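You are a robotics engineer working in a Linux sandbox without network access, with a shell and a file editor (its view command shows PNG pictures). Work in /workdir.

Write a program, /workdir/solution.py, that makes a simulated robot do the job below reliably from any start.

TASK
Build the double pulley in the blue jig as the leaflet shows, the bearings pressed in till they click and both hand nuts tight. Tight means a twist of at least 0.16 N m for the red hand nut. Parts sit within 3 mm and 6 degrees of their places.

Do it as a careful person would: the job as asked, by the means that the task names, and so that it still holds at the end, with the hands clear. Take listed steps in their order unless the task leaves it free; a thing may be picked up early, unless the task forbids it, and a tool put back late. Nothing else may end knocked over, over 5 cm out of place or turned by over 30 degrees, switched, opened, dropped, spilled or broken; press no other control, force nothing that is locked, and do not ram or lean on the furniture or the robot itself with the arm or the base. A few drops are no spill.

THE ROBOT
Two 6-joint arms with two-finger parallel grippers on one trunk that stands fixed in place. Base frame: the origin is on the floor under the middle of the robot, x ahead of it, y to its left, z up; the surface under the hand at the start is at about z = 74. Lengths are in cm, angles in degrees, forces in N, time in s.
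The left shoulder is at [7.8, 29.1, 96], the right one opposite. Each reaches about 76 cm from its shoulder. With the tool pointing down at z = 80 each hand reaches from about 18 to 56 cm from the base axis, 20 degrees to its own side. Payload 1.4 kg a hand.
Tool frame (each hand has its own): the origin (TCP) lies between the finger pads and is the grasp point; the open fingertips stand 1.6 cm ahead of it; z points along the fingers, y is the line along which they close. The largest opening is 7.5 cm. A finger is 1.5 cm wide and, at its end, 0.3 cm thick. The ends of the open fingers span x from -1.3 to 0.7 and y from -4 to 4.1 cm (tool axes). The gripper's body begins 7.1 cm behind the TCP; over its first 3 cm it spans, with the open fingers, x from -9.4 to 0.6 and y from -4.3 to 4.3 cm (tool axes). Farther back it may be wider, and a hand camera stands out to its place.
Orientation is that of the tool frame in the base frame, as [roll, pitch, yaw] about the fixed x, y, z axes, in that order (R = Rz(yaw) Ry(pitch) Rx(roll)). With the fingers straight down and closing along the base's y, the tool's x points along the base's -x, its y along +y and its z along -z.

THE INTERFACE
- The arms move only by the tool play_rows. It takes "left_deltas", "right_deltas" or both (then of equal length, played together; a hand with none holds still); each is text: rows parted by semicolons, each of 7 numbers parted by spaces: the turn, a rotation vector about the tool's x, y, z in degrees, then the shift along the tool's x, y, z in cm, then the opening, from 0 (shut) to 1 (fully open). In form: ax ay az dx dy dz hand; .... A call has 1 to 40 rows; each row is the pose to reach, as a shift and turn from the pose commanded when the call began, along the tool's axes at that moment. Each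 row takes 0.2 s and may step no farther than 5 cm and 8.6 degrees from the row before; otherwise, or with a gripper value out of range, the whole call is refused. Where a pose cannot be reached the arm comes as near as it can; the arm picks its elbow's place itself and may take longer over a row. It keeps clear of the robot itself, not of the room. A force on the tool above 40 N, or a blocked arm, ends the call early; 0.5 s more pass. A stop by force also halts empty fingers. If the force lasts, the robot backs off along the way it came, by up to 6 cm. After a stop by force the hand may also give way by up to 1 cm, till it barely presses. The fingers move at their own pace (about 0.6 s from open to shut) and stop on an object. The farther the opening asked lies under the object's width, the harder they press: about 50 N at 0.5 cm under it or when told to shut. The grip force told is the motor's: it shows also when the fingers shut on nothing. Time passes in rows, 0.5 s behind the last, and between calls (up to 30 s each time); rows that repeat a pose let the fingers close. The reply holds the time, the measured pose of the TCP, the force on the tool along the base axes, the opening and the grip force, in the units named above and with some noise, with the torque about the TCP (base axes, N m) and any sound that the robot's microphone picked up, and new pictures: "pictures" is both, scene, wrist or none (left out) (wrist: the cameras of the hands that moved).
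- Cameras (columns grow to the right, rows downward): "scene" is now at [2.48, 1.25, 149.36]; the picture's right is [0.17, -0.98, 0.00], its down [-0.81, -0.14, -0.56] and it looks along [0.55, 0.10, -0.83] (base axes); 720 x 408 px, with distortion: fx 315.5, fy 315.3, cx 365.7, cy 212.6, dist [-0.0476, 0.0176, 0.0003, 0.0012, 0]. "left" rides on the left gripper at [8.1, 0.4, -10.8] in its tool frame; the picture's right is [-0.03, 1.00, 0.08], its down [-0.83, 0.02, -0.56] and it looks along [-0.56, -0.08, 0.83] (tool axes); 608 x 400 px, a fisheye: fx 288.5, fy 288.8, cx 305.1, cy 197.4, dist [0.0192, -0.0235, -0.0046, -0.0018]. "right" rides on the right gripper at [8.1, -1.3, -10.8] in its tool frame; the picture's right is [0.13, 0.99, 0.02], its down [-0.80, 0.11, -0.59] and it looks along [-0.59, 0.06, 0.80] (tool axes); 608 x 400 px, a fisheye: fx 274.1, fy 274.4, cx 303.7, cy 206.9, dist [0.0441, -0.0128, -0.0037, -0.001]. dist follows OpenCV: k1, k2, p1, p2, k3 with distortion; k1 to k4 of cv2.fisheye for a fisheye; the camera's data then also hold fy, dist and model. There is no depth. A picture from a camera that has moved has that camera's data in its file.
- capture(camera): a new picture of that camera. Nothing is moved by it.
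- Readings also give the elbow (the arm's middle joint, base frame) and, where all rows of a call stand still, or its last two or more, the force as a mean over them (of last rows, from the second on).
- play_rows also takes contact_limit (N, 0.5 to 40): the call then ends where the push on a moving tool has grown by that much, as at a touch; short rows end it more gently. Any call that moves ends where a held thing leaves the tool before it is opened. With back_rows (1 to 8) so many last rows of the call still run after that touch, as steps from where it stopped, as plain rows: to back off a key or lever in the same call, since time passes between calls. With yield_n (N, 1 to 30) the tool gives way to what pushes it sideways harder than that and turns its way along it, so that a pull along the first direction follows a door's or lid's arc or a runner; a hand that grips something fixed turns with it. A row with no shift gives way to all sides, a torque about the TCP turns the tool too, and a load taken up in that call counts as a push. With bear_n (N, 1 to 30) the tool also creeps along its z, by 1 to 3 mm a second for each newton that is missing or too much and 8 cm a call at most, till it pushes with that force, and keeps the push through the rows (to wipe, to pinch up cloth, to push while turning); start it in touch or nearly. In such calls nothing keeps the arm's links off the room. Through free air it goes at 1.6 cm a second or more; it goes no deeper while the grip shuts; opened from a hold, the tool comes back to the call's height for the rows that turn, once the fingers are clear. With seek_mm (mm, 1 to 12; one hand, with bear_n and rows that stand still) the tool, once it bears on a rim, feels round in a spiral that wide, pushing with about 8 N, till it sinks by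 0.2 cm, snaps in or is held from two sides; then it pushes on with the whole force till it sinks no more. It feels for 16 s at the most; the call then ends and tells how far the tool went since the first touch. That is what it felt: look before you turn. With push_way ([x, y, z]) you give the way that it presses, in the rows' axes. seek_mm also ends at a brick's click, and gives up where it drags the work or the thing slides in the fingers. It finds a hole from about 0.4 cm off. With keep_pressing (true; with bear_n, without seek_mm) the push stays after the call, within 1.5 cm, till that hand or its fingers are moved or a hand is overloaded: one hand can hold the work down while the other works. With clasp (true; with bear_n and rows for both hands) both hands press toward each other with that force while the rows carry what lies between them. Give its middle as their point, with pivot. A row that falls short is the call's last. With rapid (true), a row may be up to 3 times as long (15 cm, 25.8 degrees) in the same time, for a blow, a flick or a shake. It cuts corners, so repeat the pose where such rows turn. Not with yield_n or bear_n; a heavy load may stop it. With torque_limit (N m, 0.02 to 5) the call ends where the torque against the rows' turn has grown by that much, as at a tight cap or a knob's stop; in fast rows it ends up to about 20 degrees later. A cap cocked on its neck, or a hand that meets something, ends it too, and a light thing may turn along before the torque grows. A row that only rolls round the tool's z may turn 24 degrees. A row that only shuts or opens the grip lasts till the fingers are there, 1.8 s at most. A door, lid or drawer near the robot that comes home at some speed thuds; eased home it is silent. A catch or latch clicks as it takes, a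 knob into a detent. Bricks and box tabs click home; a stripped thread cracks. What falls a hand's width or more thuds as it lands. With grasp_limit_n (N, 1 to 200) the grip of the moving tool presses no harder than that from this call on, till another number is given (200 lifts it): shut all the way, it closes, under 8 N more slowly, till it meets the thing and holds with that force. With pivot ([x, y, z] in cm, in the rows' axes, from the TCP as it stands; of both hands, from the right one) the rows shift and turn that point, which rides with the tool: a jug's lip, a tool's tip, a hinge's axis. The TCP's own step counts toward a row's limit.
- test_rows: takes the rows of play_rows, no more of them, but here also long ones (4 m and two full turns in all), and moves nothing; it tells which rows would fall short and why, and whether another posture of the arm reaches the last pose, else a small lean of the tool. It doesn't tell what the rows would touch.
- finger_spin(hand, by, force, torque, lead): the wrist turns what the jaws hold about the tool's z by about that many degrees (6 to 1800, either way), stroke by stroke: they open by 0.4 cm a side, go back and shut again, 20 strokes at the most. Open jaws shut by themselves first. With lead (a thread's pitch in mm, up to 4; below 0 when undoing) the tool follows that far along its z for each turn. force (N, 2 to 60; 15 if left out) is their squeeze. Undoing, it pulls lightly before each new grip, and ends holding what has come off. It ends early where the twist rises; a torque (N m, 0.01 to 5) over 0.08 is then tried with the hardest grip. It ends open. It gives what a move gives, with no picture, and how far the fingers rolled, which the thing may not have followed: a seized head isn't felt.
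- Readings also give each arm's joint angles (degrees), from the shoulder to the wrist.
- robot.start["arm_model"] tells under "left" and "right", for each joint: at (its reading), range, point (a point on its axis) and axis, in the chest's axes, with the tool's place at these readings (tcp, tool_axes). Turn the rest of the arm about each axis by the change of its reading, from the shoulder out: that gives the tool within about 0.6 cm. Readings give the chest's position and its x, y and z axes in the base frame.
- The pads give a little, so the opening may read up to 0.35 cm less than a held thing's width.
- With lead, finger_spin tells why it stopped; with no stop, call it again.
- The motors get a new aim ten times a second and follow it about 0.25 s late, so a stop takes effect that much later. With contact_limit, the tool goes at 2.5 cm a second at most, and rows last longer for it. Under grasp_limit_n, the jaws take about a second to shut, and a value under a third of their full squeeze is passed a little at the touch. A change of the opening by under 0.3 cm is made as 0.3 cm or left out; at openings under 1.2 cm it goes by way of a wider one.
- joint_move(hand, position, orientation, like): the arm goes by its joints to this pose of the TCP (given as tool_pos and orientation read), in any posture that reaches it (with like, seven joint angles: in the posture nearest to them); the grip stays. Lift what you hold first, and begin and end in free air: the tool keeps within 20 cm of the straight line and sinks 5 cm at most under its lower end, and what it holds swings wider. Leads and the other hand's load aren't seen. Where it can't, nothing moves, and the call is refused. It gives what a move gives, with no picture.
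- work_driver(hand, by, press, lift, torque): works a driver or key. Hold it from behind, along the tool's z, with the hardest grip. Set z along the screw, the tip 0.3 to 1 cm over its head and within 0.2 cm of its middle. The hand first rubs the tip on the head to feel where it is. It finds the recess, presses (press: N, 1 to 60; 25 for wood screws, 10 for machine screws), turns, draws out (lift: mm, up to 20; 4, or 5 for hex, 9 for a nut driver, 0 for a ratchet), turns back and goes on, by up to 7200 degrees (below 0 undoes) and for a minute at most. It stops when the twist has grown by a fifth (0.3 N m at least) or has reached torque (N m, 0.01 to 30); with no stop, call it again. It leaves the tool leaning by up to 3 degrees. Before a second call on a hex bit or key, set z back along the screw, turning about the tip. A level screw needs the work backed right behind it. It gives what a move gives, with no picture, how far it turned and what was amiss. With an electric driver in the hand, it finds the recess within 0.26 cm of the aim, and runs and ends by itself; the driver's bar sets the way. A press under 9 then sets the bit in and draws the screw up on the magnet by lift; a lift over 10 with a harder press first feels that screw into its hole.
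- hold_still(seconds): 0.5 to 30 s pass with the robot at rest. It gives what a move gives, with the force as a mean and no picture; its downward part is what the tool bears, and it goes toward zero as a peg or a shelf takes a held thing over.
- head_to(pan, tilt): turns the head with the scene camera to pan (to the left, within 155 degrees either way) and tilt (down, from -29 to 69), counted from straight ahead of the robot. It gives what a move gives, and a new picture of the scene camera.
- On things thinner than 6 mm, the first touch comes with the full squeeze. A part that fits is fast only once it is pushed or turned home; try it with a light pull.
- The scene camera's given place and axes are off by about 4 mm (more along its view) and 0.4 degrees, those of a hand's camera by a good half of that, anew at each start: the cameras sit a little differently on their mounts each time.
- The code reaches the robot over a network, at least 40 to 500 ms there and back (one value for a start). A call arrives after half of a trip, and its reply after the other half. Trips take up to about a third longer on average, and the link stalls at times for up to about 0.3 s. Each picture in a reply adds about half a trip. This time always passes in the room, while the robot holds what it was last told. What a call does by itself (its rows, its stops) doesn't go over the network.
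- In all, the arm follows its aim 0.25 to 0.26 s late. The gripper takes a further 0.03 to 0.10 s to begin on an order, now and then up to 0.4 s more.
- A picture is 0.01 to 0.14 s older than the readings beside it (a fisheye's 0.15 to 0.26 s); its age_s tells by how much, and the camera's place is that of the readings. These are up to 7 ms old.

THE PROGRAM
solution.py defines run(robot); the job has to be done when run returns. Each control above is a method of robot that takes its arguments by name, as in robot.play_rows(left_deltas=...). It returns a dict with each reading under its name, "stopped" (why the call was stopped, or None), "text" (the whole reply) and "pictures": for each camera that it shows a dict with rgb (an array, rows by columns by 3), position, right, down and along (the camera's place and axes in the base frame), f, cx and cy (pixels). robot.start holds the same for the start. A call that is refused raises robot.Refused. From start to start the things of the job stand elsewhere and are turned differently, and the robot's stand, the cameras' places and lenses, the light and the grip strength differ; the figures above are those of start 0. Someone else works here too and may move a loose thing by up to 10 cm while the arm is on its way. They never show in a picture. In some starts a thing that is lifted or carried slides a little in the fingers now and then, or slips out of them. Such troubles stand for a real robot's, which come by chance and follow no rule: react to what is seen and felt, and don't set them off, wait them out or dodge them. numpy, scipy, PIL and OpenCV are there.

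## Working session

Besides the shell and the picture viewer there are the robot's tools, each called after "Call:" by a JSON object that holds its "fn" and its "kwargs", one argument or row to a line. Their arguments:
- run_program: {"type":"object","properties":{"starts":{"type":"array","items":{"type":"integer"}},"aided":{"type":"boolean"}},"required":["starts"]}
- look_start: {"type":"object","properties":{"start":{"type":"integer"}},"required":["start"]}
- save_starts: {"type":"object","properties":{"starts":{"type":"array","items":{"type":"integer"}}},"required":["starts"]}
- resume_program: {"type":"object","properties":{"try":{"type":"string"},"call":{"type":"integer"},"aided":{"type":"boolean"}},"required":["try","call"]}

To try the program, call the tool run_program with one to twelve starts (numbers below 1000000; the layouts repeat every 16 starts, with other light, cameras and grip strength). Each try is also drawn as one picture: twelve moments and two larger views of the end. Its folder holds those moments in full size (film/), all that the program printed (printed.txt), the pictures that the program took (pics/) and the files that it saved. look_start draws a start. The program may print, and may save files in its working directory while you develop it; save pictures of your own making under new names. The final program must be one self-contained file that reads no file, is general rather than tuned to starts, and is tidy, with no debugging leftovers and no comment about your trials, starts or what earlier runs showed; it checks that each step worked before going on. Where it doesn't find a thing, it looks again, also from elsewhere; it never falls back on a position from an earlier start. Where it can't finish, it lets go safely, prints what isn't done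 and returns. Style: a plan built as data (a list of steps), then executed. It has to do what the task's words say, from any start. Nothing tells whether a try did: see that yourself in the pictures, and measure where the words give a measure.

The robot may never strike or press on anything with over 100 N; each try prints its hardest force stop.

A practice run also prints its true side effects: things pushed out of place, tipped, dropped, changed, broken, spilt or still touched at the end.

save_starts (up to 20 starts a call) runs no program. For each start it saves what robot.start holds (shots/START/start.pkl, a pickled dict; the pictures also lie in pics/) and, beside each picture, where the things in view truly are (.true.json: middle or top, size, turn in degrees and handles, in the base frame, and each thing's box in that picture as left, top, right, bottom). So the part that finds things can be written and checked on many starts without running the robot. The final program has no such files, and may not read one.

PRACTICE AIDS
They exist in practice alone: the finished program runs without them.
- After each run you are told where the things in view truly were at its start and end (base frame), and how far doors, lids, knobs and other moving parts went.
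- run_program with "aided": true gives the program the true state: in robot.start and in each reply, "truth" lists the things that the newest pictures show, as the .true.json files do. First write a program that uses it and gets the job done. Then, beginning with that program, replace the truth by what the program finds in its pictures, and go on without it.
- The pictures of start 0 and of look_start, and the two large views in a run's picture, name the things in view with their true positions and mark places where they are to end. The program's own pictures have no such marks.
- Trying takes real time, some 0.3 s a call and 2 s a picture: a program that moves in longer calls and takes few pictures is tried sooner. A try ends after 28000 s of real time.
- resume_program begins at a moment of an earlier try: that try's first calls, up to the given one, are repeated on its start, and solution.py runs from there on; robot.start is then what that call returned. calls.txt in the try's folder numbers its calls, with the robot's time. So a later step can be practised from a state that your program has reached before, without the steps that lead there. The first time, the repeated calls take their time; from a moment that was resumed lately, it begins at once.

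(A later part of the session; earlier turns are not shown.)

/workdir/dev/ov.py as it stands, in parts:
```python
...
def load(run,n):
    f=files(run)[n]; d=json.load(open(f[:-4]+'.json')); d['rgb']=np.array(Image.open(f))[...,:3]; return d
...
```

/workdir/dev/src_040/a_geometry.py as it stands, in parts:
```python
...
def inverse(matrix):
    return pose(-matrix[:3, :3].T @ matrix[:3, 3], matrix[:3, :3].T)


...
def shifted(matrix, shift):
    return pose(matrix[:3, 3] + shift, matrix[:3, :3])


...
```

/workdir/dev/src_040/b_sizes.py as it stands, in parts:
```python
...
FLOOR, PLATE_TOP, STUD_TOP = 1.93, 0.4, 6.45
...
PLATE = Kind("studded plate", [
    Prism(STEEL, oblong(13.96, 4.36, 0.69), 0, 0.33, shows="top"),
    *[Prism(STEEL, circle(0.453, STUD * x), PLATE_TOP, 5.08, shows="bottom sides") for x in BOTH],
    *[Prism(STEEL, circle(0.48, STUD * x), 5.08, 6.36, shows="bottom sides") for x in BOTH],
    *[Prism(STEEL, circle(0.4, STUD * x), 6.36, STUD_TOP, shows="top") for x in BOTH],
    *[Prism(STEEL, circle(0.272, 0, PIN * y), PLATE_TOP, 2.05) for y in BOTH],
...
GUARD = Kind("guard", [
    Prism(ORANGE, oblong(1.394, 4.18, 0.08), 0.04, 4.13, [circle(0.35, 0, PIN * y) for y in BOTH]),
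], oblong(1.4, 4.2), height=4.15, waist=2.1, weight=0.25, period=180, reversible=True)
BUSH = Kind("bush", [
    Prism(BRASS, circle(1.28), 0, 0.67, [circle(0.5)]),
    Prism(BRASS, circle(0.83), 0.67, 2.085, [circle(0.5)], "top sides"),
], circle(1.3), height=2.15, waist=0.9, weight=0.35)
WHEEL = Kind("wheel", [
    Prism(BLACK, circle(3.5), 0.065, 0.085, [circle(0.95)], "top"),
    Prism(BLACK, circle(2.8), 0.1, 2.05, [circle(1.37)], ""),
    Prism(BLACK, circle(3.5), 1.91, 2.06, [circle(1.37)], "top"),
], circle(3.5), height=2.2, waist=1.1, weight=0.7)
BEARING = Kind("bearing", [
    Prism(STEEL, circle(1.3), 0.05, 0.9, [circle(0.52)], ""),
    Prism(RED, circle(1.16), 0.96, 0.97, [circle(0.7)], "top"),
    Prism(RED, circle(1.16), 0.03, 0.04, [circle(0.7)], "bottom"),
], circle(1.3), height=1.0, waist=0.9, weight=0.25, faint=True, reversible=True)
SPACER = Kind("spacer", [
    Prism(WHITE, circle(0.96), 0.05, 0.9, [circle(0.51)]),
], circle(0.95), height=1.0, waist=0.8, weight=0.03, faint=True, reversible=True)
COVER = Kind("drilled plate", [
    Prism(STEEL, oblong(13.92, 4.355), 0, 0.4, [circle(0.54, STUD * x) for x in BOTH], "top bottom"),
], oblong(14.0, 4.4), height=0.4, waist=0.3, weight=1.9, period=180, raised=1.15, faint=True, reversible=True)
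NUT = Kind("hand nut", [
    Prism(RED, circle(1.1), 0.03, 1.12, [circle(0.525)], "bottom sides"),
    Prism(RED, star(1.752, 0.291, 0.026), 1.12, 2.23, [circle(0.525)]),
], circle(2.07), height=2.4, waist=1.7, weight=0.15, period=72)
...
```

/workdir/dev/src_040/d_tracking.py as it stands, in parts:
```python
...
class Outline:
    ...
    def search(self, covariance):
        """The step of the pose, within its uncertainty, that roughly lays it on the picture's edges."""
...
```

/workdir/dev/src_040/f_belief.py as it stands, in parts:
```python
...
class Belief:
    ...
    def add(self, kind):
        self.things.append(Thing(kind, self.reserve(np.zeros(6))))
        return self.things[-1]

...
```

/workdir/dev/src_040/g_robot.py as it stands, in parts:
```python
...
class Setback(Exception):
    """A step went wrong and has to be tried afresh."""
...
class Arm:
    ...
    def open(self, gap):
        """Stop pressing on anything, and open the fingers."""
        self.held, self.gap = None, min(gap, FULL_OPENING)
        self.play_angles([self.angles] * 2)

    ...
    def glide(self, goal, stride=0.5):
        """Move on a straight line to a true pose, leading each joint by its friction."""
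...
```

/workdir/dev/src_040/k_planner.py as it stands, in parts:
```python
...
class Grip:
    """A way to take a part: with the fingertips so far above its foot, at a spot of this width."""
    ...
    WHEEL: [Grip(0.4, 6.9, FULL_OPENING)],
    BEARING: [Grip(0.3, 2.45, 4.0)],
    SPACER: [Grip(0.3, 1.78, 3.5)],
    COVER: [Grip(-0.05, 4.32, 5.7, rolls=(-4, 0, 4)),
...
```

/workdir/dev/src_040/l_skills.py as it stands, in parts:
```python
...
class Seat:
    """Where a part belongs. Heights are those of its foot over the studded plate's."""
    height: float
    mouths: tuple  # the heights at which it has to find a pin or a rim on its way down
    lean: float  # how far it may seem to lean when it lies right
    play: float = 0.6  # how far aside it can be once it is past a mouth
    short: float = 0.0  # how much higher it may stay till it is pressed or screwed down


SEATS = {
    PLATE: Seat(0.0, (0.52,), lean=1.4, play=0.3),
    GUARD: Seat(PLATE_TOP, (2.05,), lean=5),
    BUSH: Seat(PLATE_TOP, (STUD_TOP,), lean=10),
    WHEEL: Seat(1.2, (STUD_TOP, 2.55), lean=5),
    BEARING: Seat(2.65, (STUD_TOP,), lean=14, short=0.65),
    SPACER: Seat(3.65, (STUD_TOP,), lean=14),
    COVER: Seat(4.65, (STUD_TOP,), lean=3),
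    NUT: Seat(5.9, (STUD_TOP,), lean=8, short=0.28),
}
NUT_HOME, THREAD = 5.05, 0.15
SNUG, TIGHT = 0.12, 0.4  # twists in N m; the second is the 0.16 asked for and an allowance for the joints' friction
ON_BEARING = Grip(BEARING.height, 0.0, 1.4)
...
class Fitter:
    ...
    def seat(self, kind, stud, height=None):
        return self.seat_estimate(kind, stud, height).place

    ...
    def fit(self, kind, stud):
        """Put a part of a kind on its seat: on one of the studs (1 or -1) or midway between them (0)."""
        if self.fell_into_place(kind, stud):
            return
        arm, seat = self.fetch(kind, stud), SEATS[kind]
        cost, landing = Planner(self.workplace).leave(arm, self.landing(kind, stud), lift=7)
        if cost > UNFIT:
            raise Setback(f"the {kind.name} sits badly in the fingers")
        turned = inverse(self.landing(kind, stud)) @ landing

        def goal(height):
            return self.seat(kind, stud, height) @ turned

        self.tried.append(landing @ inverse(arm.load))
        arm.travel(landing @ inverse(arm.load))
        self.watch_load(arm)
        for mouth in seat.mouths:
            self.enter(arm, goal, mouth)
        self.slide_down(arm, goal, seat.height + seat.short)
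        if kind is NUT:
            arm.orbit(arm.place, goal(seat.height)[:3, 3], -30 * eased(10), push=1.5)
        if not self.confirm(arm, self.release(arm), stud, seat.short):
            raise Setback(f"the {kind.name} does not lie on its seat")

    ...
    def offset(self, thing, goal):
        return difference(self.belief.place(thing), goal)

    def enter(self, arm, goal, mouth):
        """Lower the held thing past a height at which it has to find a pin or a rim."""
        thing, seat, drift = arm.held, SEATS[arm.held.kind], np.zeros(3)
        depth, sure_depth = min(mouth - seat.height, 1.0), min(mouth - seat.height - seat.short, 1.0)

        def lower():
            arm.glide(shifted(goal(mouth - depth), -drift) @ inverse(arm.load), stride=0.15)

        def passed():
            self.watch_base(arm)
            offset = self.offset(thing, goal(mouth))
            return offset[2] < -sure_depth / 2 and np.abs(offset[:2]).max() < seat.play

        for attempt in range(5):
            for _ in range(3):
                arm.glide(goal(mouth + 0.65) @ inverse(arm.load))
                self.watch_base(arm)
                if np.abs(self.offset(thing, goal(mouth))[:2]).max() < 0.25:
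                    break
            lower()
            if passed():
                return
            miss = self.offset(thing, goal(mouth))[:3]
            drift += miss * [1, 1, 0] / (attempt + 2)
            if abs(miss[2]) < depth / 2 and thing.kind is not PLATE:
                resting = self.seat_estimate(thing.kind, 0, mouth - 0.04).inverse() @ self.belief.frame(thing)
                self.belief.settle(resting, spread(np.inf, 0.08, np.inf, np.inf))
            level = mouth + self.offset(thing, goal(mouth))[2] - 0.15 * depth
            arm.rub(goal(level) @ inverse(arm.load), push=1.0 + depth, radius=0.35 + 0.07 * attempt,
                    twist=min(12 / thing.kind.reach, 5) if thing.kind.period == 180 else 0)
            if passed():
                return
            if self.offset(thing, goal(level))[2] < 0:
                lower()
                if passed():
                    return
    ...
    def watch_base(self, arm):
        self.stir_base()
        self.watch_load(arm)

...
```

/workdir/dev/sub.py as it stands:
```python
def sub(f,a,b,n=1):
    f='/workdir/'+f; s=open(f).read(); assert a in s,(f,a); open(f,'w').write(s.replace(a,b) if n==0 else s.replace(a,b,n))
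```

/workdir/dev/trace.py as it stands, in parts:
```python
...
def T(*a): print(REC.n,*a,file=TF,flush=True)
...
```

```bash
cd /workdir && python3 - <<'E'
import sys; sys.path.insert(0,'dev')
from sub import sub
f='src/l_skills.py'
sub(f,"    mouths: tuple  # the heights at which it has to find a pin or a rim on its way down\n","    mouth: float  # the height at which it has to find a pin or a rim on its way down\n")
sub(f,"""    PLATE: Seat(0.0, (0.52,), lean=1.4, play=0.3),
    GUARD: Seat(PLATE_TOP, (2.05,), lean=5),
    BUSH: Seat(PLATE_TOP, (STUD_TOP,), lean=10),
    WHEEL: Seat(1.2, (STUD_TOP, 2.55), lean=5),
    BEARING: Seat(2.65, (STUD_TOP,), lean=14, short=0.65),
    SPACER: Seat(3.65, (STUD_TOP,), lean=14),
    COVER: Seat(4.65, (STUD_TOP,), lean=3),
    NUT: Seat(5.9, (STUD_TOP,), lean=8, short=0.28),
}
NUT_HOME, THREAD = 5.05, 0.15
""","""    PLATE: Seat(0.0, 0.52, lean=1.4, play=0.3),
    GUARD: Seat(PLATE_TOP, 2.05, lean=5),
    BUSH: Seat(PLATE_TOP, STUD_TOP, lean=10),
    WHEEL: Seat(1.2, STUD_TOP, lean=5),
    BEARING: Seat(2.65, STUD_TOP, lean=14, short=0.65),
    SPACER: Seat(3.65, STUD_TOP, lean=14),
    COVER: Seat(4.65, STUD_TOP, lean=3),
    NUT: Seat(5.9, STUD_TOP, lean=8, short=0.28),
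}
BUSH_TOP, NUT_HOME, THREAD = 2.55, 5.05, 0.15
""")
sub(f,"""        for mouth in seat.mouths:
            self.enter(arm, goal, mouth)
""","""        if not self.enter(arm, goal, seat.mouth, attempts=5):
            raise Setback(f"the {kind.name} does not go on")
        if kind is WHEEL:
            self.enter(arm, goal, BUSH_TOP, attempts=2)
""")
sub(f,'''    def enter(self, arm, goal, mouth):
        """Lower the held thing past a height at which it has to find a pin or a rim."""''','''    def enter(self, arm, goal, mouth, attempts):
        """Lower the held thing past a height at which it has to find a pin or a rim. Returns whether it got past."""''')
sub(f,'''        for attempt in range(5):
            for _ in range(3):
                arm.glide(goal(mouth + 0.65)''','''        for attempt in range(attempts):
            for _ in range(3):
                arm.glide(goal(mouth + 0.65)''')
sub(f,'''            lower()
            if passed():
                return
            miss''','''            lower()
            if passed():
                return True
            miss''')
sub(f,'''            if passed():
                return
            if self.offset(thing, goal(level))[2] < 0:
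                lower()
                if passed():
                    return
        raise Setback(f"the {thing.kind.name} does not go on")
''','''            if passed():
                return True
            if self.offset(thing, goal(level))[2] < 0:
                lower()
                if passed():
                    return True
        return False
''')
E
grep -n "mouths" src/*.py dev/p_*.py; for s in 213 218 221; do echo == $s; n=$(grep "fingers shut to 0.0" runs/040_start$s/trace.txt | head -1 | cut -d' ' -f1); dev/tr.sh 040_start$s $((n-14)) $((n+16)) 135 | head -18; done; cat dev/p_seat.py
```

```text
== 213
248 confirm r bear6 q.61/1.9/52 b[4.61 -.00 3.10] y-39.1 t5.6 p[.05 .16 7.73] op3.98 F-1 
248 STEP put the second bearing on cpu 68 scale .932
248 take bear11 right cost 8.0 pitch 40 roll 0 at [61.51 -6.51] q [24 68 54 23 10 11] to [50.72 -22.17] [ 1 53 68 65 -43 -96]
250 take r bear11 q.64/3.1/45 b[14.26 -8.65 -2.06] y-85.0 t0.3 p[.12 -1.07 12.80] op3.98 F0 
252 close_in r bear11 q.68/2.6/96 b[13.80 -8.30 -2.05] y-82.1 t0.3 p[.01 .52 2.58] op3.98 F-2 !jig0:0.40/5
254 close_in r bear11 q.61/1.5/96 b[13.43 -8.11 -2.05] y-76.9 t0.3 p[-.03 -.08 2.28] op3.98 F-2 !jig0:0.39/2 !stud1:0.40/3
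256 close_in r bear11 q.71/2.6/21 b[12.55 -7.46 -2.04] y-77.7 t0.3 p[.73 .11 1.00] op3.98 F0 !jig0:0.28/3 !bear6:0.11/2
258 close_in r bear11 UNSEEN NO b[12.55 -7.49 -2.04] y-77.8 t0.3 p[-.31 .20 .81] op3.98 F-0 !jig0:0.23/4 !bear6:0.04/3
260 close_in r bear11 q.70/0.6/21 b[12.55 -7.47 -2.05] y-77.8 t0.3 p[.08 .11 1.36] op3.98 F-0 !jig0:0.30/3 !bear6:0.05/3
262 SETBACK the fingers shut to .0 cm, which does not suit the bearing
263 take bear11 right cost 8.5 pitch 40 roll 0 at [59.82 -6.87] q [27 68 52 31 24 32] to [50.34 -22.11] [ 2 39 96 28 -37 -57]
265 take r bear11 UNSEEN NO b[12.55 -7.48 -2.05] y-77.9 t0.3 p[.73 -.12 13.02] op4.01 F-1 
267 close_in r bear11 q.64/4.5/85 b[13.82 -8.70 -2.06] y-77.0 t0.3 p[-1.39 -1.22 2.35] op4.01 F-1 !whee10:0.39/2 !jig0:0.32/4
269 close_in r bear11 q.74/2.0/94 b[13.90 -8.81 -2.06] y-77.5 t0.3 p[-.12 -.12 2.81] op4.01 F0 !jig0:0.36/4
271 close_in r bear11 q.62/3.2/99 b[14.41 -8.73 -2.06] y-70.0 t0.3 p[-.19 -.07 1.15] op4.01 F0 !jig0:0.20/2
273 close_in r bear11 q.63/3.3/99 b[14.30 -8.68 -2.06] y-68.2 t0.3 p[-.08 .05 1.24] op4.01 F-0 !jig0:0.25/4
275 grasp r bear11 q.61/1.8/94 b[14.35 -8.68 -2.06] y-66.9 t0.8 p[-.03 -.07 1.23] op2.28 F-0 !jig0:0.23/5
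277 take r bear11 q.48/1.0/95 b[14.44 -8.49 .96] y-65.7 t0.9 p[-.04 -.06 1.23] op2.28 F0 !jig0:0.16/3
== 218
276 take l bear6 q.67/1.4/64 b[36.76 14.73 -1.98] y-76.4 t0.2 p[.01 .19 12.56] op4.02 F1 
278 close_in l bear6 q.45/4.5/94 b[36.76 14.75 -1.98] y-76.2 t0.2 p[-.07 -.10 2.56] op4.02 F-1 !dril3:0.30/2
280 close_in l bear6 q.46/5.4/101 b[36.76 14.78 -1.98] y-76.5 t0.2 p[-.06 -.07 .82] op4.02 F-3 !whee5:0.29/2 !whee10:0.38/3 !dril3:0.32
282 close_in l bear6 q.47/4.9/101 b[36.74 14.83 -1.98] y-76.6 t0.2 p[-.00 -.03 .86] op4.02 F0 !dril3:0.29/2
284 close_in l bear6 q.50/4.6/101 b[36.75 14.88 -1.98] y-76.6 t0.2 p[-.26 .06 .84] op4.02 F1 !whee10:0.39/3 !dril3:0.29/2
286 close_in l bear6 q.47/4.6/101 b[36.74 14.88 -1.98] y-76.6 t0.2 p[.16 .09 1.15] op4.02 F-1 !whee5:0.33/2 !dril3:0.29/2
288 SETBACK the fingers shut to .0 cm, which does not suit the bearing
289 take bear6 left cost 5.7 pitch 15 roll 0 at [50.22 21.15] q [-11 52 81 38 -10 -42] to [42.69 -2.68] [-40 63 60 55 -15 -73]
291 take l bear6 q.66/4.3/64 b[36.70 14.69 -1.98] y-76.6 t0.2 p[-.08 .41 12.63] op4.02 F-0 
293 close_in l bear6 q.76/2.2/96 b[36.72 14.69 -1.98] y-77.0 t0.2 p[-.15 .06 2.43] op4.02 F-0 
295 close_in l bear6 q.74/1.3/103 b[36.71 14.68 -1.98] y-77.0 t0.2 p[-.13 .03 .97] op4.02 F-2 
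297 grasp l bear6 q.59/2.3/102 b[36.81 14.77 -1.98] y-76.6 t0.6 p[-.09 -.02 .89] op2.34 F0 
299 take l bear6 q.65/2.4/102 b[36.73 14.78 .93] y-77.6 t1.7 p[-.09 -.02 .88] op2.34 F-1 
302 set_down l bear6 q.76/2.8/102 b[11.16 15.81 10.17] y-144.4 t1.5 p[-.06 .00 .85] op2.34 F-1 !whee10:0.40/1 !stud1:0.38/1
304 set_down l bear6 q.76/2.9/101 b[10.96 16.39 -.82] y-145.7 t1.7 p[-.00 .02 .88] op2.34 F0 
== 221
192 slide_do l bear11 q.61/4.1/78 b[4.58 .04 3.44] y-58.9 t1.1 p[-.10 .06 1.04] op2.45 F2 
195 confirm l bear11 q.77/1.9/61 b[4.59 -.06 3.29] y-58.8 t2.6 p[-.34 .05 6.85] op3.95 F-0 
195 STEP put the second bearing on cpu 59 scale .998
195 take bear6 right cost 6.9 pitch 40 roll 0 at [44.02 -25.89] q [ 3 31 135 -25 -6 -5] to [53.51 6.79] [ 31 83 -1 86 -37 -69]
198 take r bear6 q.63/3.3/73 b[-37.50 10.02 -1.84] y-92.3 t0.4 p[-.21 -.16 12.32] op4.00 F1 
200 close_in r bear6 q.75/3.1/102 b[-37.50 10.13 -1.84] y-92.9 t0.4 p[-.02 .18 2.47] op4.00 F0 
202 close_in r bear6 q.66/2.8/104 b[-37.54 10.22 -1.84] y-92.2 t0.4 p[-.15 .00 1.15] op4.00 F-1 
204 close_in r bear6 q.67/1.6/107 b[-37.56 10.28 -1.84] y-93.6 t0.4 p[.17 .03 1.24] op4.00 F-0 
206 SETBACK the fingers shut to .0 cm, which does not suit the bearing
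207 take bear6 right cost 6.7 pitch 15 roll 0 at [44.15 -25.68] q [ 6 40 105 21 7 25] to [36.66 .59] [43 48 88 35 14 61]
209 take r bear6 q.01/0.4/64 NO b[-37.56 10.27 -1.84] y-93.6 t0.4 p[-.07 -.09 12.46] op4.00 F-1 
209 found bear6 [46.63 -25.10 73.24]
209 SETBACK the bearing is not where it was
209 take bear6 right cost 6.8 pitch 15 roll 0 at [46.38 -25.35] q [ 6 44 97 26 -8 -33] to [36.75 .25] [43 47 92 26 1 2]
211 take r bear6 q.59/1.5/64 b[-36.99 8.14 -1.86] y-93.7 t0.4 p[.05 -.21 12.41] op4.00 F0 
213 close_in r bear6 q.52/5.1/96 b[-36.96 8.13 -1.86] y-93.1 t0.4 p[-.18 .28 2.47] op4.00 F-0 
215 close_in r bear6 q.54/5.2/103 b[-36.95 8.11 -1.86] y-94.7 t0.4 p[-.09 .14 1.01] op4.00 F-1 
217 grasp r bear6 q.55/4.2/104 b[-36.85 8.23 -1.86] y-94.2 t2.3 p[-.12 -.01 .98] op2.45 F0 


_fit=Fitter.fit; SEEN=set(); _cf=Fitter.confirm
def fit(f,kind,stud):
    if (kind,stud) not in SEEN:
        SEEN.add((kind,stud))
        with f.belief.supposing():
            T('ABSENT'); f.workplace.examine(f.workplace.loose(kind)[0],f.landing(kind,stud))
        for s in SHOULDERS: f.belief.loosen(f.belief.plays[s],PLAY)
    _fit(f,kind,stud)
Fitter.fit=fit
def confirm(f,arm,thing,stud,short=0.0):
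    if thing not in SEEN:
        SEEN.add(thing); raise Setback('PRESENT')
    _cf(f,arm,thing,stud,short)
Fitter.confirm=confirm
_bp=build_plan
def build_plan(): return [s for s in _bp() if 'tight' not in s.text]
```

```bash
cd /workdir && cat > dev/grasps.py <<'E'
import sys,glob,re,collections
import numpy as np
st=collections.defaultdict(list)
for g in sys.argv[1:]:
  for f in sorted(glob.glob(f'/workdir/runs/{g}/trace.txt')):
    cur=None
    for l in open(f):
        m=re.match(r'\d+\s+take (\D+)\d+ \w+ cost (\S+) pitch (\S+) roll (\S+)',l)
        if m: cur=(m[1],int(round(float(m[3])/10))*10); last=None; n=0; continue
        if not cur: continue
        m=re.search(r'pinch\[(.*?)\]',l)
        if 'close_in' in l and m: last=np.array(m[1].split(),float); n+=1
        if ' grasp ' in l: st[cur].append((1,n,np.array(m[1].split(),float)-last)); cur=None
        elif 'SETBACK' in l:
            if 'shut to' in l or 'get round' in l: st[cur].append((0,n,np.zeros(3)*np.nan)); print(f.split('/')[-2],cur,l.strip()[:70])
            cur=None
for k in sorted(st):
    v=st[k]; d=np.array([x[2] for x in v])
    if k[0] in('bear','spac','bush','dril'): print(k,len(v),'fail',sum(1-x[0] for x in v),'looks %.1f'%np.mean([x[1] for x in v]),'shift sd',np.nanstd(d,axis=0).round(2))
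E
python3 dev/grasps.py '03[3-9]_*' '040_*'; sed -n 110,254p src/k_planner.py
```

```text
034_start22 ('spac', 0) 529 SETBACK the fingers do not get round the spacer
034_start22 ('spac', 10) 550 SETBACK the fingers do not get round the spacer
034_start22 ('spac', 0) 571 SETBACK the fingers do not get round the spacer
036_start19 ('dril', 10) 472 SETBACK the fingers shut to 0.3 cm, which does not suit the drille
037_start18 ('dril', 40) 637 SETBACK the fingers do not get round the drilled plate
037_start18 ('dril', 40) 658 SETBACK the fingers do not get round the drilled plate
037_start19 ('spac', 50) 707 SETBACK the fingers do not get round the spacer
037_start21 ('bear', 50) 652 SETBACK the fingers do not get round the bearing
037_start21 ('bear', 40) 691 SETBACK the fingers do not get round the bearing
037_start21 ('bear', 30) 730 SETBACK the fingers do not get round the bearing
038_start205 ('dril', 0) 422 SETBACK the fingers shut to 0.0 cm, which does not suit the drille
040_start213 ('bear', 40) 262 SETBACK the fingers shut to 0.0 cm, which does not suit the bearin
040_start218 ('bear', 20) 288 SETBACK the fingers shut to 0.0 cm, which does not suit the bearin
040_start221 ('bear', 40) 206 SETBACK the fingers shut to 0.0 cm, which does not suit the bearin
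('bear', 20) 67 fail 1 looks 2.8 shift sd [0.08 0.07 0.07]
('bear', 30) 14 fail 1 looks 3.5 shift sd [0.06 0.07 0.05]
('bear', 40) 16 fail 3 looks 3.3 shift sd [0.1  0.07 0.11]
('bear', 50) 1 fail 1 looks 9.0 shift sd [nan nan nan]
('bush', 20) 78 fail 0 looks 2.8 shift sd [0.06 0.09 0.07]
('bush', 30) 14 fail 0 looks 3.4 shift sd [0.07 0.09 0.09]
('bush', 40) 7 fail 0 looks 3.3 shift sd [0.09 0.11 0.04]
('bush', 50) 1 fail 0 looks 3.0 shift sd [0. 0. 0.]
('dril', 0) 3 fail 1 looks 2.7 shift sd [0.04 0.07 0.08]
('dril', 10) 4 fail 1 looks 3.0 shift sd [0.08 0.08 0.03]
('dril', 20) 10 fail 0 looks 2.7 shift sd [0.04 0.1  0.06]
('dril', 30) 9 fail 0 looks 3.2 shift sd [0.03 0.07 0.03]
('dril', 40) 22 fail 2 looks 3.5 shift sd [0.31 0.1  0.11]
('dril', 50) 7 fail 0 looks 3.4 shift sd [0.04 0.09 0.05]
('spac', 0) 2 fail 2 looks 9.0 shift sd [nan nan nan]
('spac', 10) 1 fail 1 looks 9.0 shift sd [nan nan nan]
('spac', 20) 78 fail 0 looks 2.8 shift sd [0.06 0.07 0.06]
('spac', 30) 9 fail 0 looks 3.1 shift sd [0.08 0.06 0.08]
('spac', 40) 4 fail 0 looks 3.2 shift sd [0.07 0.11 0.09]
('spac', 50) 1 fail 1 looks 9.0 shift sd [nan nan nan]
        spheres = hand_spheres(gap)
        centres, radii = spheres[:, :3] @ tools[:, :3, :3].transpose(0, 2, 1) + tools[:, None, :3, 3], spheres[:, 3]
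        heights = centres[..., 2] - self.belief.table
        distances = [0.87 * self.workplace.to_leaflet[cells(centres)] + 0.45 * heights, heights + 9 * (spheres[:, 2] > 0.5)]
        distances += [block.distance(centres) for block in self.blocks if block.distance(tools[0, :3, 3]) < 22]
        wanted = np.clip(radii, 0.7, 1.5)
        lacks = np.array([np.maximum(1 - (distance - radii) / wanted, 0).max(axis=1) for distance in distances])
        return (2 * lacks ** 2 + 40 * np.maximum(lacks - 1, 0)).sum(axis=0)

    def staleness(self, tools):
        """The cost of being like a tool pose that was tried in vain."""
        gaps = (tools[:, None] - np.reshape(self.workplace.failed, (-1, 4, 4))) / [0.4, 0.4, 0.4, 4]
        return 4 * np.exp(-np.square(gaps).sum(axis=(2, 3))).sum(axis=1)

    def costs(self, side, tools, gap, lift):
        """The cost of working at tool poses and of rising from them by so much."""
        flat = tools.reshape(-1, 4, 4)
        costs = np.maximum(self.awkwardness(side, flat), self.awkwardness(side, pose(lift * Z) @ flat))
        rolled = np.degrees(np.abs(flat[:, 2, 1])) / 4
        costs += ((pitch_of(flat) - 15) / 20) ** 2 + np.minimum(rolled ** 2, 20 + rolled) + self.staleness(flat)
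        if (costs < UNFIT).any():
            costs[costs < UNFIT] += self.crowding(flat[costs < UNFIT], gap)
        return costs.reshape(tools.shape[:-2])

    def rate(self, side, kind, grip, place, skews=(0,)):
        """All holds of a grip, and their costs with the part at a pose. Holds in a column are alike for the part."""
        key = side, grip, place.tobytes(), skews
        if key not in self.rated:
            turns = np.array(list(itertools.product(range(0, 360, kind.period or 15), skews)))
            holds = [grip.hold(self.belief.scale, *angles) for angles in itertools.product(grip.yaws, PITCHES, grip.rolls)]
            holds = np.array([pose(axes=turn(Z, angle)) @ holds for angle in turns.sum(axis=1)])
            if np.linalg.norm((place - self.belief.place(self.workplace.jig))[:2, 3]) < 6:
                costs = 2 * self.costs(side, place @ holds, grip.gap, lift=7) + np.maximum(pitch_of(holds) - grip.steepest, 0)
            else:
                costs = self.costs(side, place @ holds, grip.gap, lift=2.5)
            self.rated[key] = holds, costs + 0.35 * np.abs(turns[:, 1:])
        return self.rated[key]

    def carry(self, thing, start, goal):
        """The best way to bring a thing from one pose to another with one hand."""
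        options = []
        for side, grip in itertools.product(SHOULDERS, GRIPS[thing.kind]):
            holds, taking = self.rate(side, thing.kind, grip, start, grip.skews)
            totals = taking + self.rate(side, thing.kind, grip, goal)[1].min(axis=0)
            if start[2, 3] < self.belief.table + 0.5:
                # Rolled, a hand touches the bare table with one finger while the other is still too high.
                totals += 300 * np.abs(holds[..., 2, 1])
            options.append(Carry(totals.min(), thing, side, grip, holds[np.unravel_index(totals.argmin(), totals.shape)], goal))
        return min(options, key=lambda option: option.cost)

    def leave(self, arm, place, lift):
        """The cost and the best of the poses that look the same as a given one, for the thing in a hand."""
        places = np.array([place @ pose(axes=turn(Z, yaw)) for yaw in range(0, 360, arm.held.kind.period or 10)])
        costs = self.costs(arm.side, places @ inverse(arm.load), arm.grip.gap, lift)
        return costs.min(), places[costs.argmin()]

    def free_points(self, kind):
        """Points on the bare table, spread over the arms' reach, with room for a part and the fingers."""
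        points = GROUND[::6, ::6] + (self.belief.table + 0.5) * Z
        inland = depth_in(self.workplace.area)[::6, ::6]
        room = np.min([inland, *(block.distance(points) for block in self.blocks)], axis=0)
        merit = np.minimum(room - kind.reach, 4) + ramp(inland, 0, 10) - np.linalg.norm((points[..., :2] - [38, 0]) / [15, 30], axis=-1)
        merit[room < min(kind.reach + 1, room.max())] = -np.inf
        for _ in range(10):
            point = points[np.unravel_index(merit.argmax(), merit.shape)]
            if np.isfinite(merit.max()):
                yield point - 0.5 * Z
            merit[np.linalg.norm(points - point, axis=-1) < 7] = -np.inf

    def relay(self, thing, goal, later):
        """The best first leg of a way that leads by a place on the table; `later` rates taking it up again."""
        options = [Carry(np.inf, thing)]
        for point, yaw in itertools.product(later.free_points(thing.kind), range(0, thing.kind.period or 1, 30)):
            place = pose(point, turn(Z, yaw))
            options.append(self.carry(thing, self.belief.place(thing), place))
            options[-1].cost += max(self.carry(thing, place, goal).cost, later.carry(thing, place, place).cost / 2)
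            options[-1].cost += 4 + 5 * thing.kind.raised
        return min(options, key=lambda option: option.cost)

    def righting(self, thing):
        """The best way to take a thing that lies askew: if it can be, so that the hand can then turn it upright."""
        kind, place, options = thing.kind, self.belief.place(thing), [Carry(np.inf, thing)]
        ways = [(grip, pose(np.array([grip.along, 0, grip.low + 0.7]) * self.belief.scale)) for grip in GRIPS[kind]]
        if kind is not PLATE:
            ways.append((Grip(0, kind.height, kind.height + 2), pose(kind.middle * self.belief.scale, turn(X, 90))))
        for side, (grip, spot) in itertools.product(SHOULDERS, ways):
            yaws = {sum(turns) % 360 for turns in itertools.product(grip.yaws, range(0, 360, kind.period or 10), (0, 180))}
            holds = np.array([spot @ pose(axes=tool_axes(0, pitch)) @ pose(-PINCH) for pitch in range(-180, 180, 4)])
            holds = np.vstack([pose(spot[:3, 3], turn(Z, yaw)) @ pose(-spot[:3, 3]) @ holds for yaw in yaws])
            holds = holds[(place @ holds)[:, 2, 2] < -0.6]
            if len(holds):
                beyond = pitch_of(holds) - np.clip(pitch_of(holds), *LOW_PITCHES)
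                lean = np.degrees(np.arccos(np.cos(np.radians(beyond)) * spot[2, 2]))
                costs = self.costs(side, place @ holds, grip.gap, lift=2.5) + 0.35 * (lean - max(tilt(place) - 90, 0))
                loose = replace(grip, skews=(0,), leeway=min(0.7 * grip.width, 1.2))
                options.append(Carry(costs.min(), thing, side, loose, holds[costs.argmin()], place))
        return min(options, key=lambda option: option.cost)

    def resting(self, arm):
        """The best pose in which to lay the held thing on the table, as nearly upright as the hand can turn it.
        If that leaves it on its side, it is laid where a hand can take it for the next turn."""
        kind, load, scale, options = arm.held.kind, arm.load, self.belief.scale, []
        upright, spare = pitch_of(inverse(load)), 4.5 * max(apply(inverse(load), PINCH)[2] - 1.2, 0)
        axes = tool_axes(0, np.clip(upright, LOW_PITCHES[0] - spare, LOW_PITCHES[1] + spare))
        if kind.height < kind.reach and abs(load[1, 2]) > 0.7:
            # A flat thing that is held by its faces is leaned so far that it tips on to its foot.
            leanings = [turn(X, roll) @ tool_axes(0, pitch_of(arm.place)) for roll in (-35, 35)]
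            axes = min(leanings, key=lambda axes: tilt(pose(axes=axes) @ load))
        lowest = (np.vstack([apply(load, kind.rims * scale), FINGERTIPS]) @ axes[2]).min()
        tool = pose(-(axes @ apply(load, kind.middle * scale)) * [1, 1, 0] - lowest * Z, axes)
        retake = tool if tilt(tool @ load) < 14 else pose(tool[:3, 3], tool_axes(heading(-(tool @ load)[:3, 2]), 45))
        for point in self.free_points(kind):
            spots = np.array([pose(point, turn(Z, yaw)) for yaw in range(0, 360, 15)])
            later = np.min([self.costs(side, spots @ retake, arm.grip.gap, lift=2.5) for side in SHOULDERS], axis=0)
            costs = self.costs(arm.side, spots @ tool, arm.grip.gap, lift=2.5) + np.minimum(later, 30) + 0.3 * len(options)
            options.append((costs.min(), spots[costs.argmin()] @ tool @ load))
        return min(options, key=lambda option: option[0])[1]

    def viewpoints(self, point, kind):
        """An arm, and tool poses from which its camera sees a thing at a point from near by and from different sides."""
        yaws, stances = np.arange(0, 360, 15), [(20, 0, 4), (20, 0, 8), (30, 7, 5), (35, 14, 7)]
        tools = np.array([[pose(point, turn(Z, yaw)) @ pose([-back, 0, kind.reach + up], tool_axes(0, pitch))
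                           for pitch, back, up in stances] for yaw in yaws])
        radii = {side: np.linalg.norm((point - shoulder)[:2]) for side, shoulder in SHOULDERS.items()}
        side, chosen = min((side for side in radii if radii[side] > 22), key=radii.get), []
        sight_lines = np.linspace(point, tools[..., :3, :3] @ CAMERA + tools[..., :3, 3], 20)[1 + int(kind.reach):]
        hidden = np.min([block.distance(sight_lines) for block in self.blocks], axis=(0, 1)) < -0.2
        costs = self.costs(side, tools, FULL_OPENING, lift=2.5) + 1.5 * np.arange(len(stances)) + 25 * hidden
        while len(chosen) < 3 and costs.min() < UNFIT:
            best = np.unravel_index(costs.argmin(), costs.shape)
            chosen.append(tools[best])
            costs += 20 * ramp(np.abs(wrapped(yaws - yaws[best[0]])), 60, 0)[:, None]
        return side, chosen

    def sweep(self, place, grip, span):
        """The cost, arm, pitch and first yaw with which a hand best goes clockwise round a part by a span."""
        options, yaws = [], np.arange(-180, 180, 12)
        for side, pitch in itertools.product(SHOULDERS, (5, 10, 15, 20, 25, 30)):
            holds = np.array([grip.hold(self.belief.scale, yaw, pitch) for yaw in yaws])
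            costs = self.costs(side, pose(place[:3, 3]) @ holds, grip.gap, lift=1)
            worst = np.max([np.roll(costs, shift) for shift in range(span // 12 + 1)], axis=0)
            options.append((worst.min(), side, pitch, yaws[worst.argmin()]))
        return min(options)

numpy/lib/_nanfunctions_impl.py:2015: RuntimeWarning: Degrees of freedom <= 0 for slice.
  var = nanvar(a, axis=axis, dtype=dtype, out=out, ddof=ddof,
```

```bash
cd /workdir/dev && grep "take bear6" ../runs/040_start218/trace.txt | head -3; python3 ov.py 040_start218 bearing 278 284 286 293 295 297; python3 - <<'E'
import pickle
log,views,st=pickle.load(open('/workdir/runs/040_start218/log.pkl','rb'))
for i in range(277,297):
    n,kw,r=log[i-1]
    if n!='capture': print(i,r['left_tool_pos'],r['left_wrist_force'],r['left_opening'],r['left_grasp_force'])
E
```

```text
273  take bear6 left cost 5.4 pitch 15 roll 0 at [50.35 21.39] q [-10  52  82  34   1   2] to [42.66 -2.41] [-40  59  67  43  -7 -28]
289  take bear6 left cost 5.7 pitch 15 roll 0 at [50.22 21.15] q [-11  52  81  38 -10 -42] to [42.69 -2.68] [-40  63  60  55 -15 -73]
308  take bear6 right cost 1.4 pitch 20 roll 0 at [42.69 -2.80] q [37 48 90 21  0 -3] to [54.80 -20.76] [  11   81    9  109   -3 -174]
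277 [50.31, 21.92, 76.73] [1.6, -0.5, -1.3] 4.02 0.1
279 [50.3, 22.01, 75.05] [0.1, -0.5, -2.6] 4.02 0.2
281 [50.27, 22.0, 75.09] [3.4, -0.5, 0.2] 4.02 0.1
283 [50.06, 22.17, 75.11] [-6.2, 0.5, 1.3] 4.02 0.1
285 [50.42, 22.1, 75.38] [3.2, -1.0, -0.8] 4.02 0.1
287 [50.46, 22.04, 75.59] [0.6, -0.8, 1.0] 0.0 41.4
288 [50.52, 22.05, 75.61] [0.5, 0.3, 0.3] 4.02 0.0
289 [50.59, 22.11, 86.36] [1.0, 1.1, 0.6] 4.02 0.2
290 [50.67, 21.8, 86.56] [-0.2, 0.3, -0.2] 4.02 0.1
292 [50.78, 21.41, 76.44] [-4.4, 0.6, -0.1] 4.02 0.2
294 [50.79, 21.37, 74.99] [3.9, -0.7, -1.8] 4.02 0.1
296 [50.77, 21.46, 74.91] [-0.5, -0.3, 0.4] 2.34 55.2
```

View /workdir/dev/v0.png

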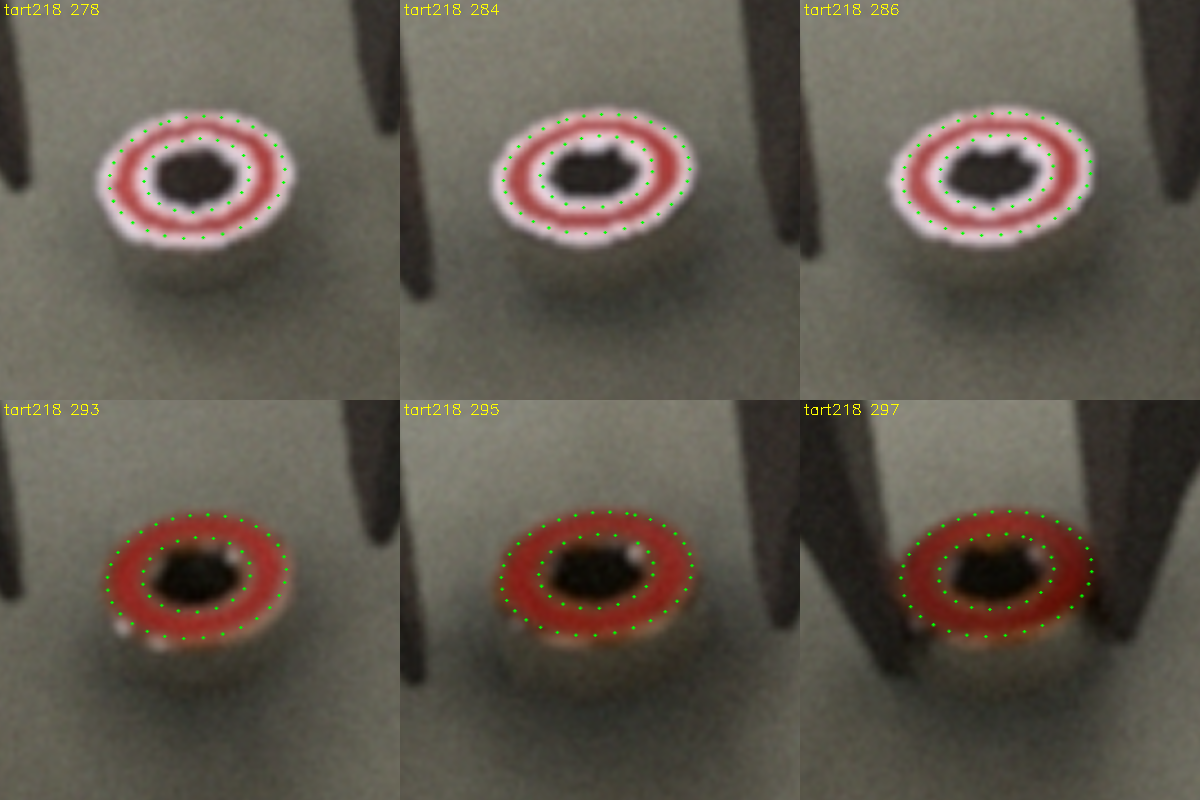

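```bash
cd /workdir && python3 - <<'E'
import sys; sys.path.insert(0,'dev')
from sub import sub
sub('src/k_planner.py',"BEARING: [Grip(0.3, 2.45, 4.0)]","BEARING: [Grip(0.2, 2.45, 4.0)]")
sub('src/k_planner.py',"SPACER: [Grip(0.3, 1.78, 3.5)]","SPACER: [Grip(0.2, 1.78, 3.5)]")
E
cat > dev/p_perch.py <<'E'

_en=Fitter.enter; _sd=Fitter.slide_down; SEEN=set(); SKIP=[]
def enter(f,arm,goal,mouth,attempts):
    if mouth==BUSH_TOP and len(f.fitted) not in SEEN:
        SEEN.add(len(f.fitted)); SKIP.append(1); T('PERCH')
        d=np.array([0.6,0,0])*(1 if len(SEEN)==1 else -1)
        arm.glide(shifted(goal(3.3),d)@inverse(arm.load)); f.watch_base(arm)
        arm.glide(shifted(goal(2.5),d)@inverse(arm.load),stride=0.15); f.watch_base(arm)
        return False
    return _en(f,arm,goal,mouth,attempts)
def slide_down(f,arm,goal,height):
    if SKIP: SKIP.pop(); return
    _sd(f,arm,goal,height)
Fitter.enter=enter; Fitter.slide_down=slide_down
_bp=build_plan
def build_plan(): p=_bp(); return p[:12]+p[-1:]
E
dev/build.sh dev/p_perch.py
```

```text
2319 solution.py
```

Call:
{"fn": "run_program", "kwargs": {
  "starts": [216,218],
  "aided": true
}}

```text
start 216: the program ran to its end; ended at 551 s after 291 calls; force stops 0; side effects: none; picture: runs/046_start216/film.png
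truly, at the start (base frame, cm): studded side plate middle [66.8, 33.8, 77.0], turned -128.0 degrees; orange cable guard middle [30.2, -15.1, 75.9], turned -159.0 degrees; drilled side plate middle [60.1, -16.7, 75.4], turned 82.0 degrees; brass bush middle [33.4, 15.8, 75.0], turned -142.0 degrees; black pulley wheel middle [46.8, 42.7, 75.0], turned 137.0 degrees; white spacer middle [35.1, 37.6, 74.5], turned -62.0 degrees; brass bush middle [37.2, -14.2, 75.0], turned 122.0 degrees; black pulley wheel middle [36.6, -21.2, 75.0], turned 63.0 degrees; white spacer middle [58.5, 8.2, 74.5], turned 152.0 degrees; ball bearing middle [35.5, 28.4, 74.5], turned 117.0 degrees; red hand nut middle [37.0, 3.3, 75.1], turned 159.0 degrees; ball bearing middle [45.5, 15.9, 74.5], turned 85.0 degrees; red hand nut middle [34.2, -4.9, 75.1], turned 68.0 degrees; plate rest middle [59.9, -17.2, 74.6], turned -73.0 degrees
truly, at the end (base frame, cm): studded side plate middle [52.0, 5.4, 78.8], turned -93.0 degrees; orange cable guard middle [51.9, 5.4, 78.1], turned -93.0 degrees; drilled side plate middle [60.1, -16.7, 75.4], turned 82.0 degrees; black pulley wheel middle [52.3, 9.6, 78.0], turned 61.0 degrees; white spacer middle [35.1, 37.6, 74.5], turned -62.0 degrees; black pulley wheel middle [51.7, 1.1, 78.0], turned 93.0 degrees; white spacer middle [40.4, -2.5, 74.5], turned 102.0 degrees; ball bearing middle [51.7, 1.1, 78.7], turned 73.0 degrees; red hand nut middle [37.0, 3.3, 75.1], turned 159.0 degrees; ball bearing middle [52.3, 9.6, 78.7], turned 89.0 degrees; red hand nut middle [34.2, -4.9, 75.1], turned 68.0 degrees; yellow weight plate middle [43.8, 87.3, 77.7], turned -3.0 degrees
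The pulley is built.

start 218: the program ran to its end; ended at 687 s after 366 calls; force stops 0; side effects: none; picture: runs/046_start218/film.png
truly, at the start (base frame, cm): studded side plate middle [71.2, 2.0, 76.3], turned 64.0 degrees; orange cable guard middle [35.3, -33.8, 75.2], turned 55.0 degrees; drilled side plate middle [52.0, -45.6, 74.6], turned -43.0 degrees; brass bush middle [44.9, -32.0, 74.2], turned 1.0 degrees; black pulley wheel middle [61.6, 21.4, 74.2], turned 39.0 degrees; white spacer middle [44.0, 23.9, 73.6], turned -79.0 degrees; brass bush middle [46.1, 17.5, 74.2], turned -35.0 degrees; black pulley wheel middle [40.3, -53.2, 74.2], turned 40.0 degrees; white spacer middle [61.1, -50.1, 73.6], turned -151.0 degrees; ball bearing middle [51.2, 21.7, 73.6], turned -159.0 degrees; red hand nut middle [42.8, -37.3, 74.3], turned 31.0 degrees; ball bearing middle [67.1, -17.0, 73.6], turned 151.0 degrees; red hand nut middle [37.9, -8.9, 74.3], turned 174.0 degrees; plate rest middle [51.5, -45.7, 73.8], turned -79.0 degrees; yellow weight plate middle [63.8, 66.0, 76.8], turned -14.0 degrees; red weight plate middle [64.9, 70.3, 78.7], turned -14.0 degrees
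truly, at the end (base frame, cm): studded side plate middle [56.4, -16.1, 78.2], turned 76.0 degrees; orange cable guard middle [56.4, -16.1, 77.5], turned 76.0 degrees; drilled side plate middle [52.0, -45.6, 74.6], turned -43.0 degrees; black pulley wheel middle [55.3, -20.4, 77.3], turned 19.0 degrees; white spacer middle [44.0, 23.9, 73.6], turned -79.0 degrees; black pulley wheel middle [57.5, -11.9, 77.3], turned 131.0 degrees; white spacer middle [61.1, -50.1, 73.6], turned -151.0 degrees; ball bearing middle [55.3, -20.4, 78.1], turned 136.0 degrees; red hand nut middle [42.8, -37.3, 74.3], turned 31.0 degrees; ball bearing middle [57.5, -11.9, 78.1], turned 169.0 degrees; red hand nut middle [37.9, -8.9, 74.3], turned 174.0 degrees; plate rest middle [51.5, -45.7, 73.8], turned -79.0 degrees
The pulley is built.
```

```bash
cd /workdir && for s in 216 218; do grep -A3 PERCH runs/046_start$s/trace.txt | cut -c1-150; grep -E "push|grasp +. bear" runs/046_start$s/trace.txt | cut -c1-150; done
```

```text
151 PERCH
153   enter    l whee5 q0.58/1.8/311  base[4.65 -0.40 3.09] y-169.8 t0.4 pinch[-0.03 0.00 1.21] op6.36 F-0 TRUE d[-0.5 0.1 -0.1] t1
155   enter    l whee5 q0.50/2.6/313  base[4.55 -0.47 2.56] y-169.8 t0.2 pinch[-0.05 -0.03 1.20] op6.36 F-0 TRUE d[-0.6 -0.0 -0.2] t1
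158   confirm  l whee5 q0.58/0.9/231  base[4.55 0.06 1.15] y-169.7 t0.8 pinch[0.03 0.48 9.31] op7.48 F-0 TRUE d[-0.6 0.0 -0.2] t0 !bush4:0.31/1
--
178 PERCH
180   enter    r whee10 q0.53/3.9/341  base[-4.80 0.59 3.17] y-70.0 t0.7 pinch[0.12 -0.03 1.23] op6.34 F-1 TRUE d[-0.7 -0.1 0.1] t1
182   enter    r whee10 q0.57/3.5/329  base[-4.68 0.53 2.69] y-69.5 t1.3 pinch[0.07 0.03 1.23] op6.34 F-0 TRUE d[-0.7 0.1 0.1] t1
185   confirm  r whee10 q0.69/1.5/242  base[-4.44 -0.12 1.15] y-69.4 t1.3 pinch[-0.46 0.56 9.47] op7.50 F-0 TRUE d[-0.5 0.2 -0.1] t0 !bear6:0.21/2
197   grasp    l bear11 q0.76/1.1/95  base[11.08 7.70 -1.96] y-86.0 t0.4 pinch[0.01 0.00 1.08] op2.23 F1 TRUE d[-0.5 0.2 -0.1] t0
221   grasp    l bear6 q0.73/1.8/98  base[24.04 19.31 -1.89] y-84.8 t1.0 pinch[0.01 0.00 1.08] op2.23 F-0 TRUE d[-0.5 0.3 -0.1] t0 !whee5:0.26/3 !whee
248   push 8 False
259   push 40 True
271   push 8 False
286   push 40 True
193 PERCH
195   enter    r whee10 q0.74/2.1/298  base[4.74 -0.31 3.07] y20.5 t0.4 pinch[0.12 0.05 1.18] op6.63 F-0 TRUE d[-0.7 -0.5 0.4] t0
197   enter    r whee10 q0.73/1.2/274  base[4.74 -0.44 2.60] y19.9 t0.3 pinch[0.12 0.06 1.18] op6.63 F1 TRUE d[-0.7 -0.4 0.4] t0
200   confirm  r whee10 q0.72/1.3/195  base[4.54 -0.04 1.18] y19.6 t1.9 pinch[0.41 -0.23 9.20] op7.49 F0 TRUE d[-0.6 -0.4 0.3] t0
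--
239 PERCH
241   enter    r whee5 q0.69/0.7/324  base[-4.72 0.50 3.20] y-90.2 t0.1 pinch[-0.02 0.05 1.19] op6.59 F-1 TRUE d[-0.8 -0.4 0.6] t0
243   enter    r whee5 q0.67/1.4/315  base[-4.72 0.50 2.64] y-89.8 t0.2 pinch[-0.01 0.07 1.20] op6.59 F-1 TRUE d[-0.8 -0.4 0.6] t0
246   confirm  r whee5 q0.66/1.8/248  base[-4.43 -0.04 1.18] y-89.8 t2.0 pinch[-0.59 0.42 9.08] op7.49 F-0 TRUE d[-0.7 -0.3 0.5] t0 !bush9:0.40/3
26   grasp    r bear11 q0.79/2.1/100  base[1.87 -11.47 -0.08] y-76.2 t0.2 pinch[-0.29 0.05 1.06] op2.38 F1 TRUE d[-0.6 -0.4 0.3] t0
254   grasp    r bear11 q0.81/0.9/99  base[10.64 16.56 -1.95] y-56.9 t0.4 pinch[0.00 0.09 1.01] op2.38 F1 TRUE d[-0.5 -0.3 0.6] t0
279   grasp    l bear6 q0.43/4.1/101  base[36.83 15.00 -2.00] y-73.1 t2.2 pinch[0.08 0.01 0.88] op2.34 F1 TRUE d[-0.5 -0.4 0.6] t0 !whee5:0.35/2 !whee
301   grasp    r bear6 q0.77/1.2/104  base[10.59 16.08 -1.95] y-107.2 t0.8 pinch[-0.00 0.04 0.95] op2.38 F-0 TRUE d[-0.5 -0.3 0.6] t0
324   push 8 False
335   push 40 True
351   push 8 False
362   push 40 True
```

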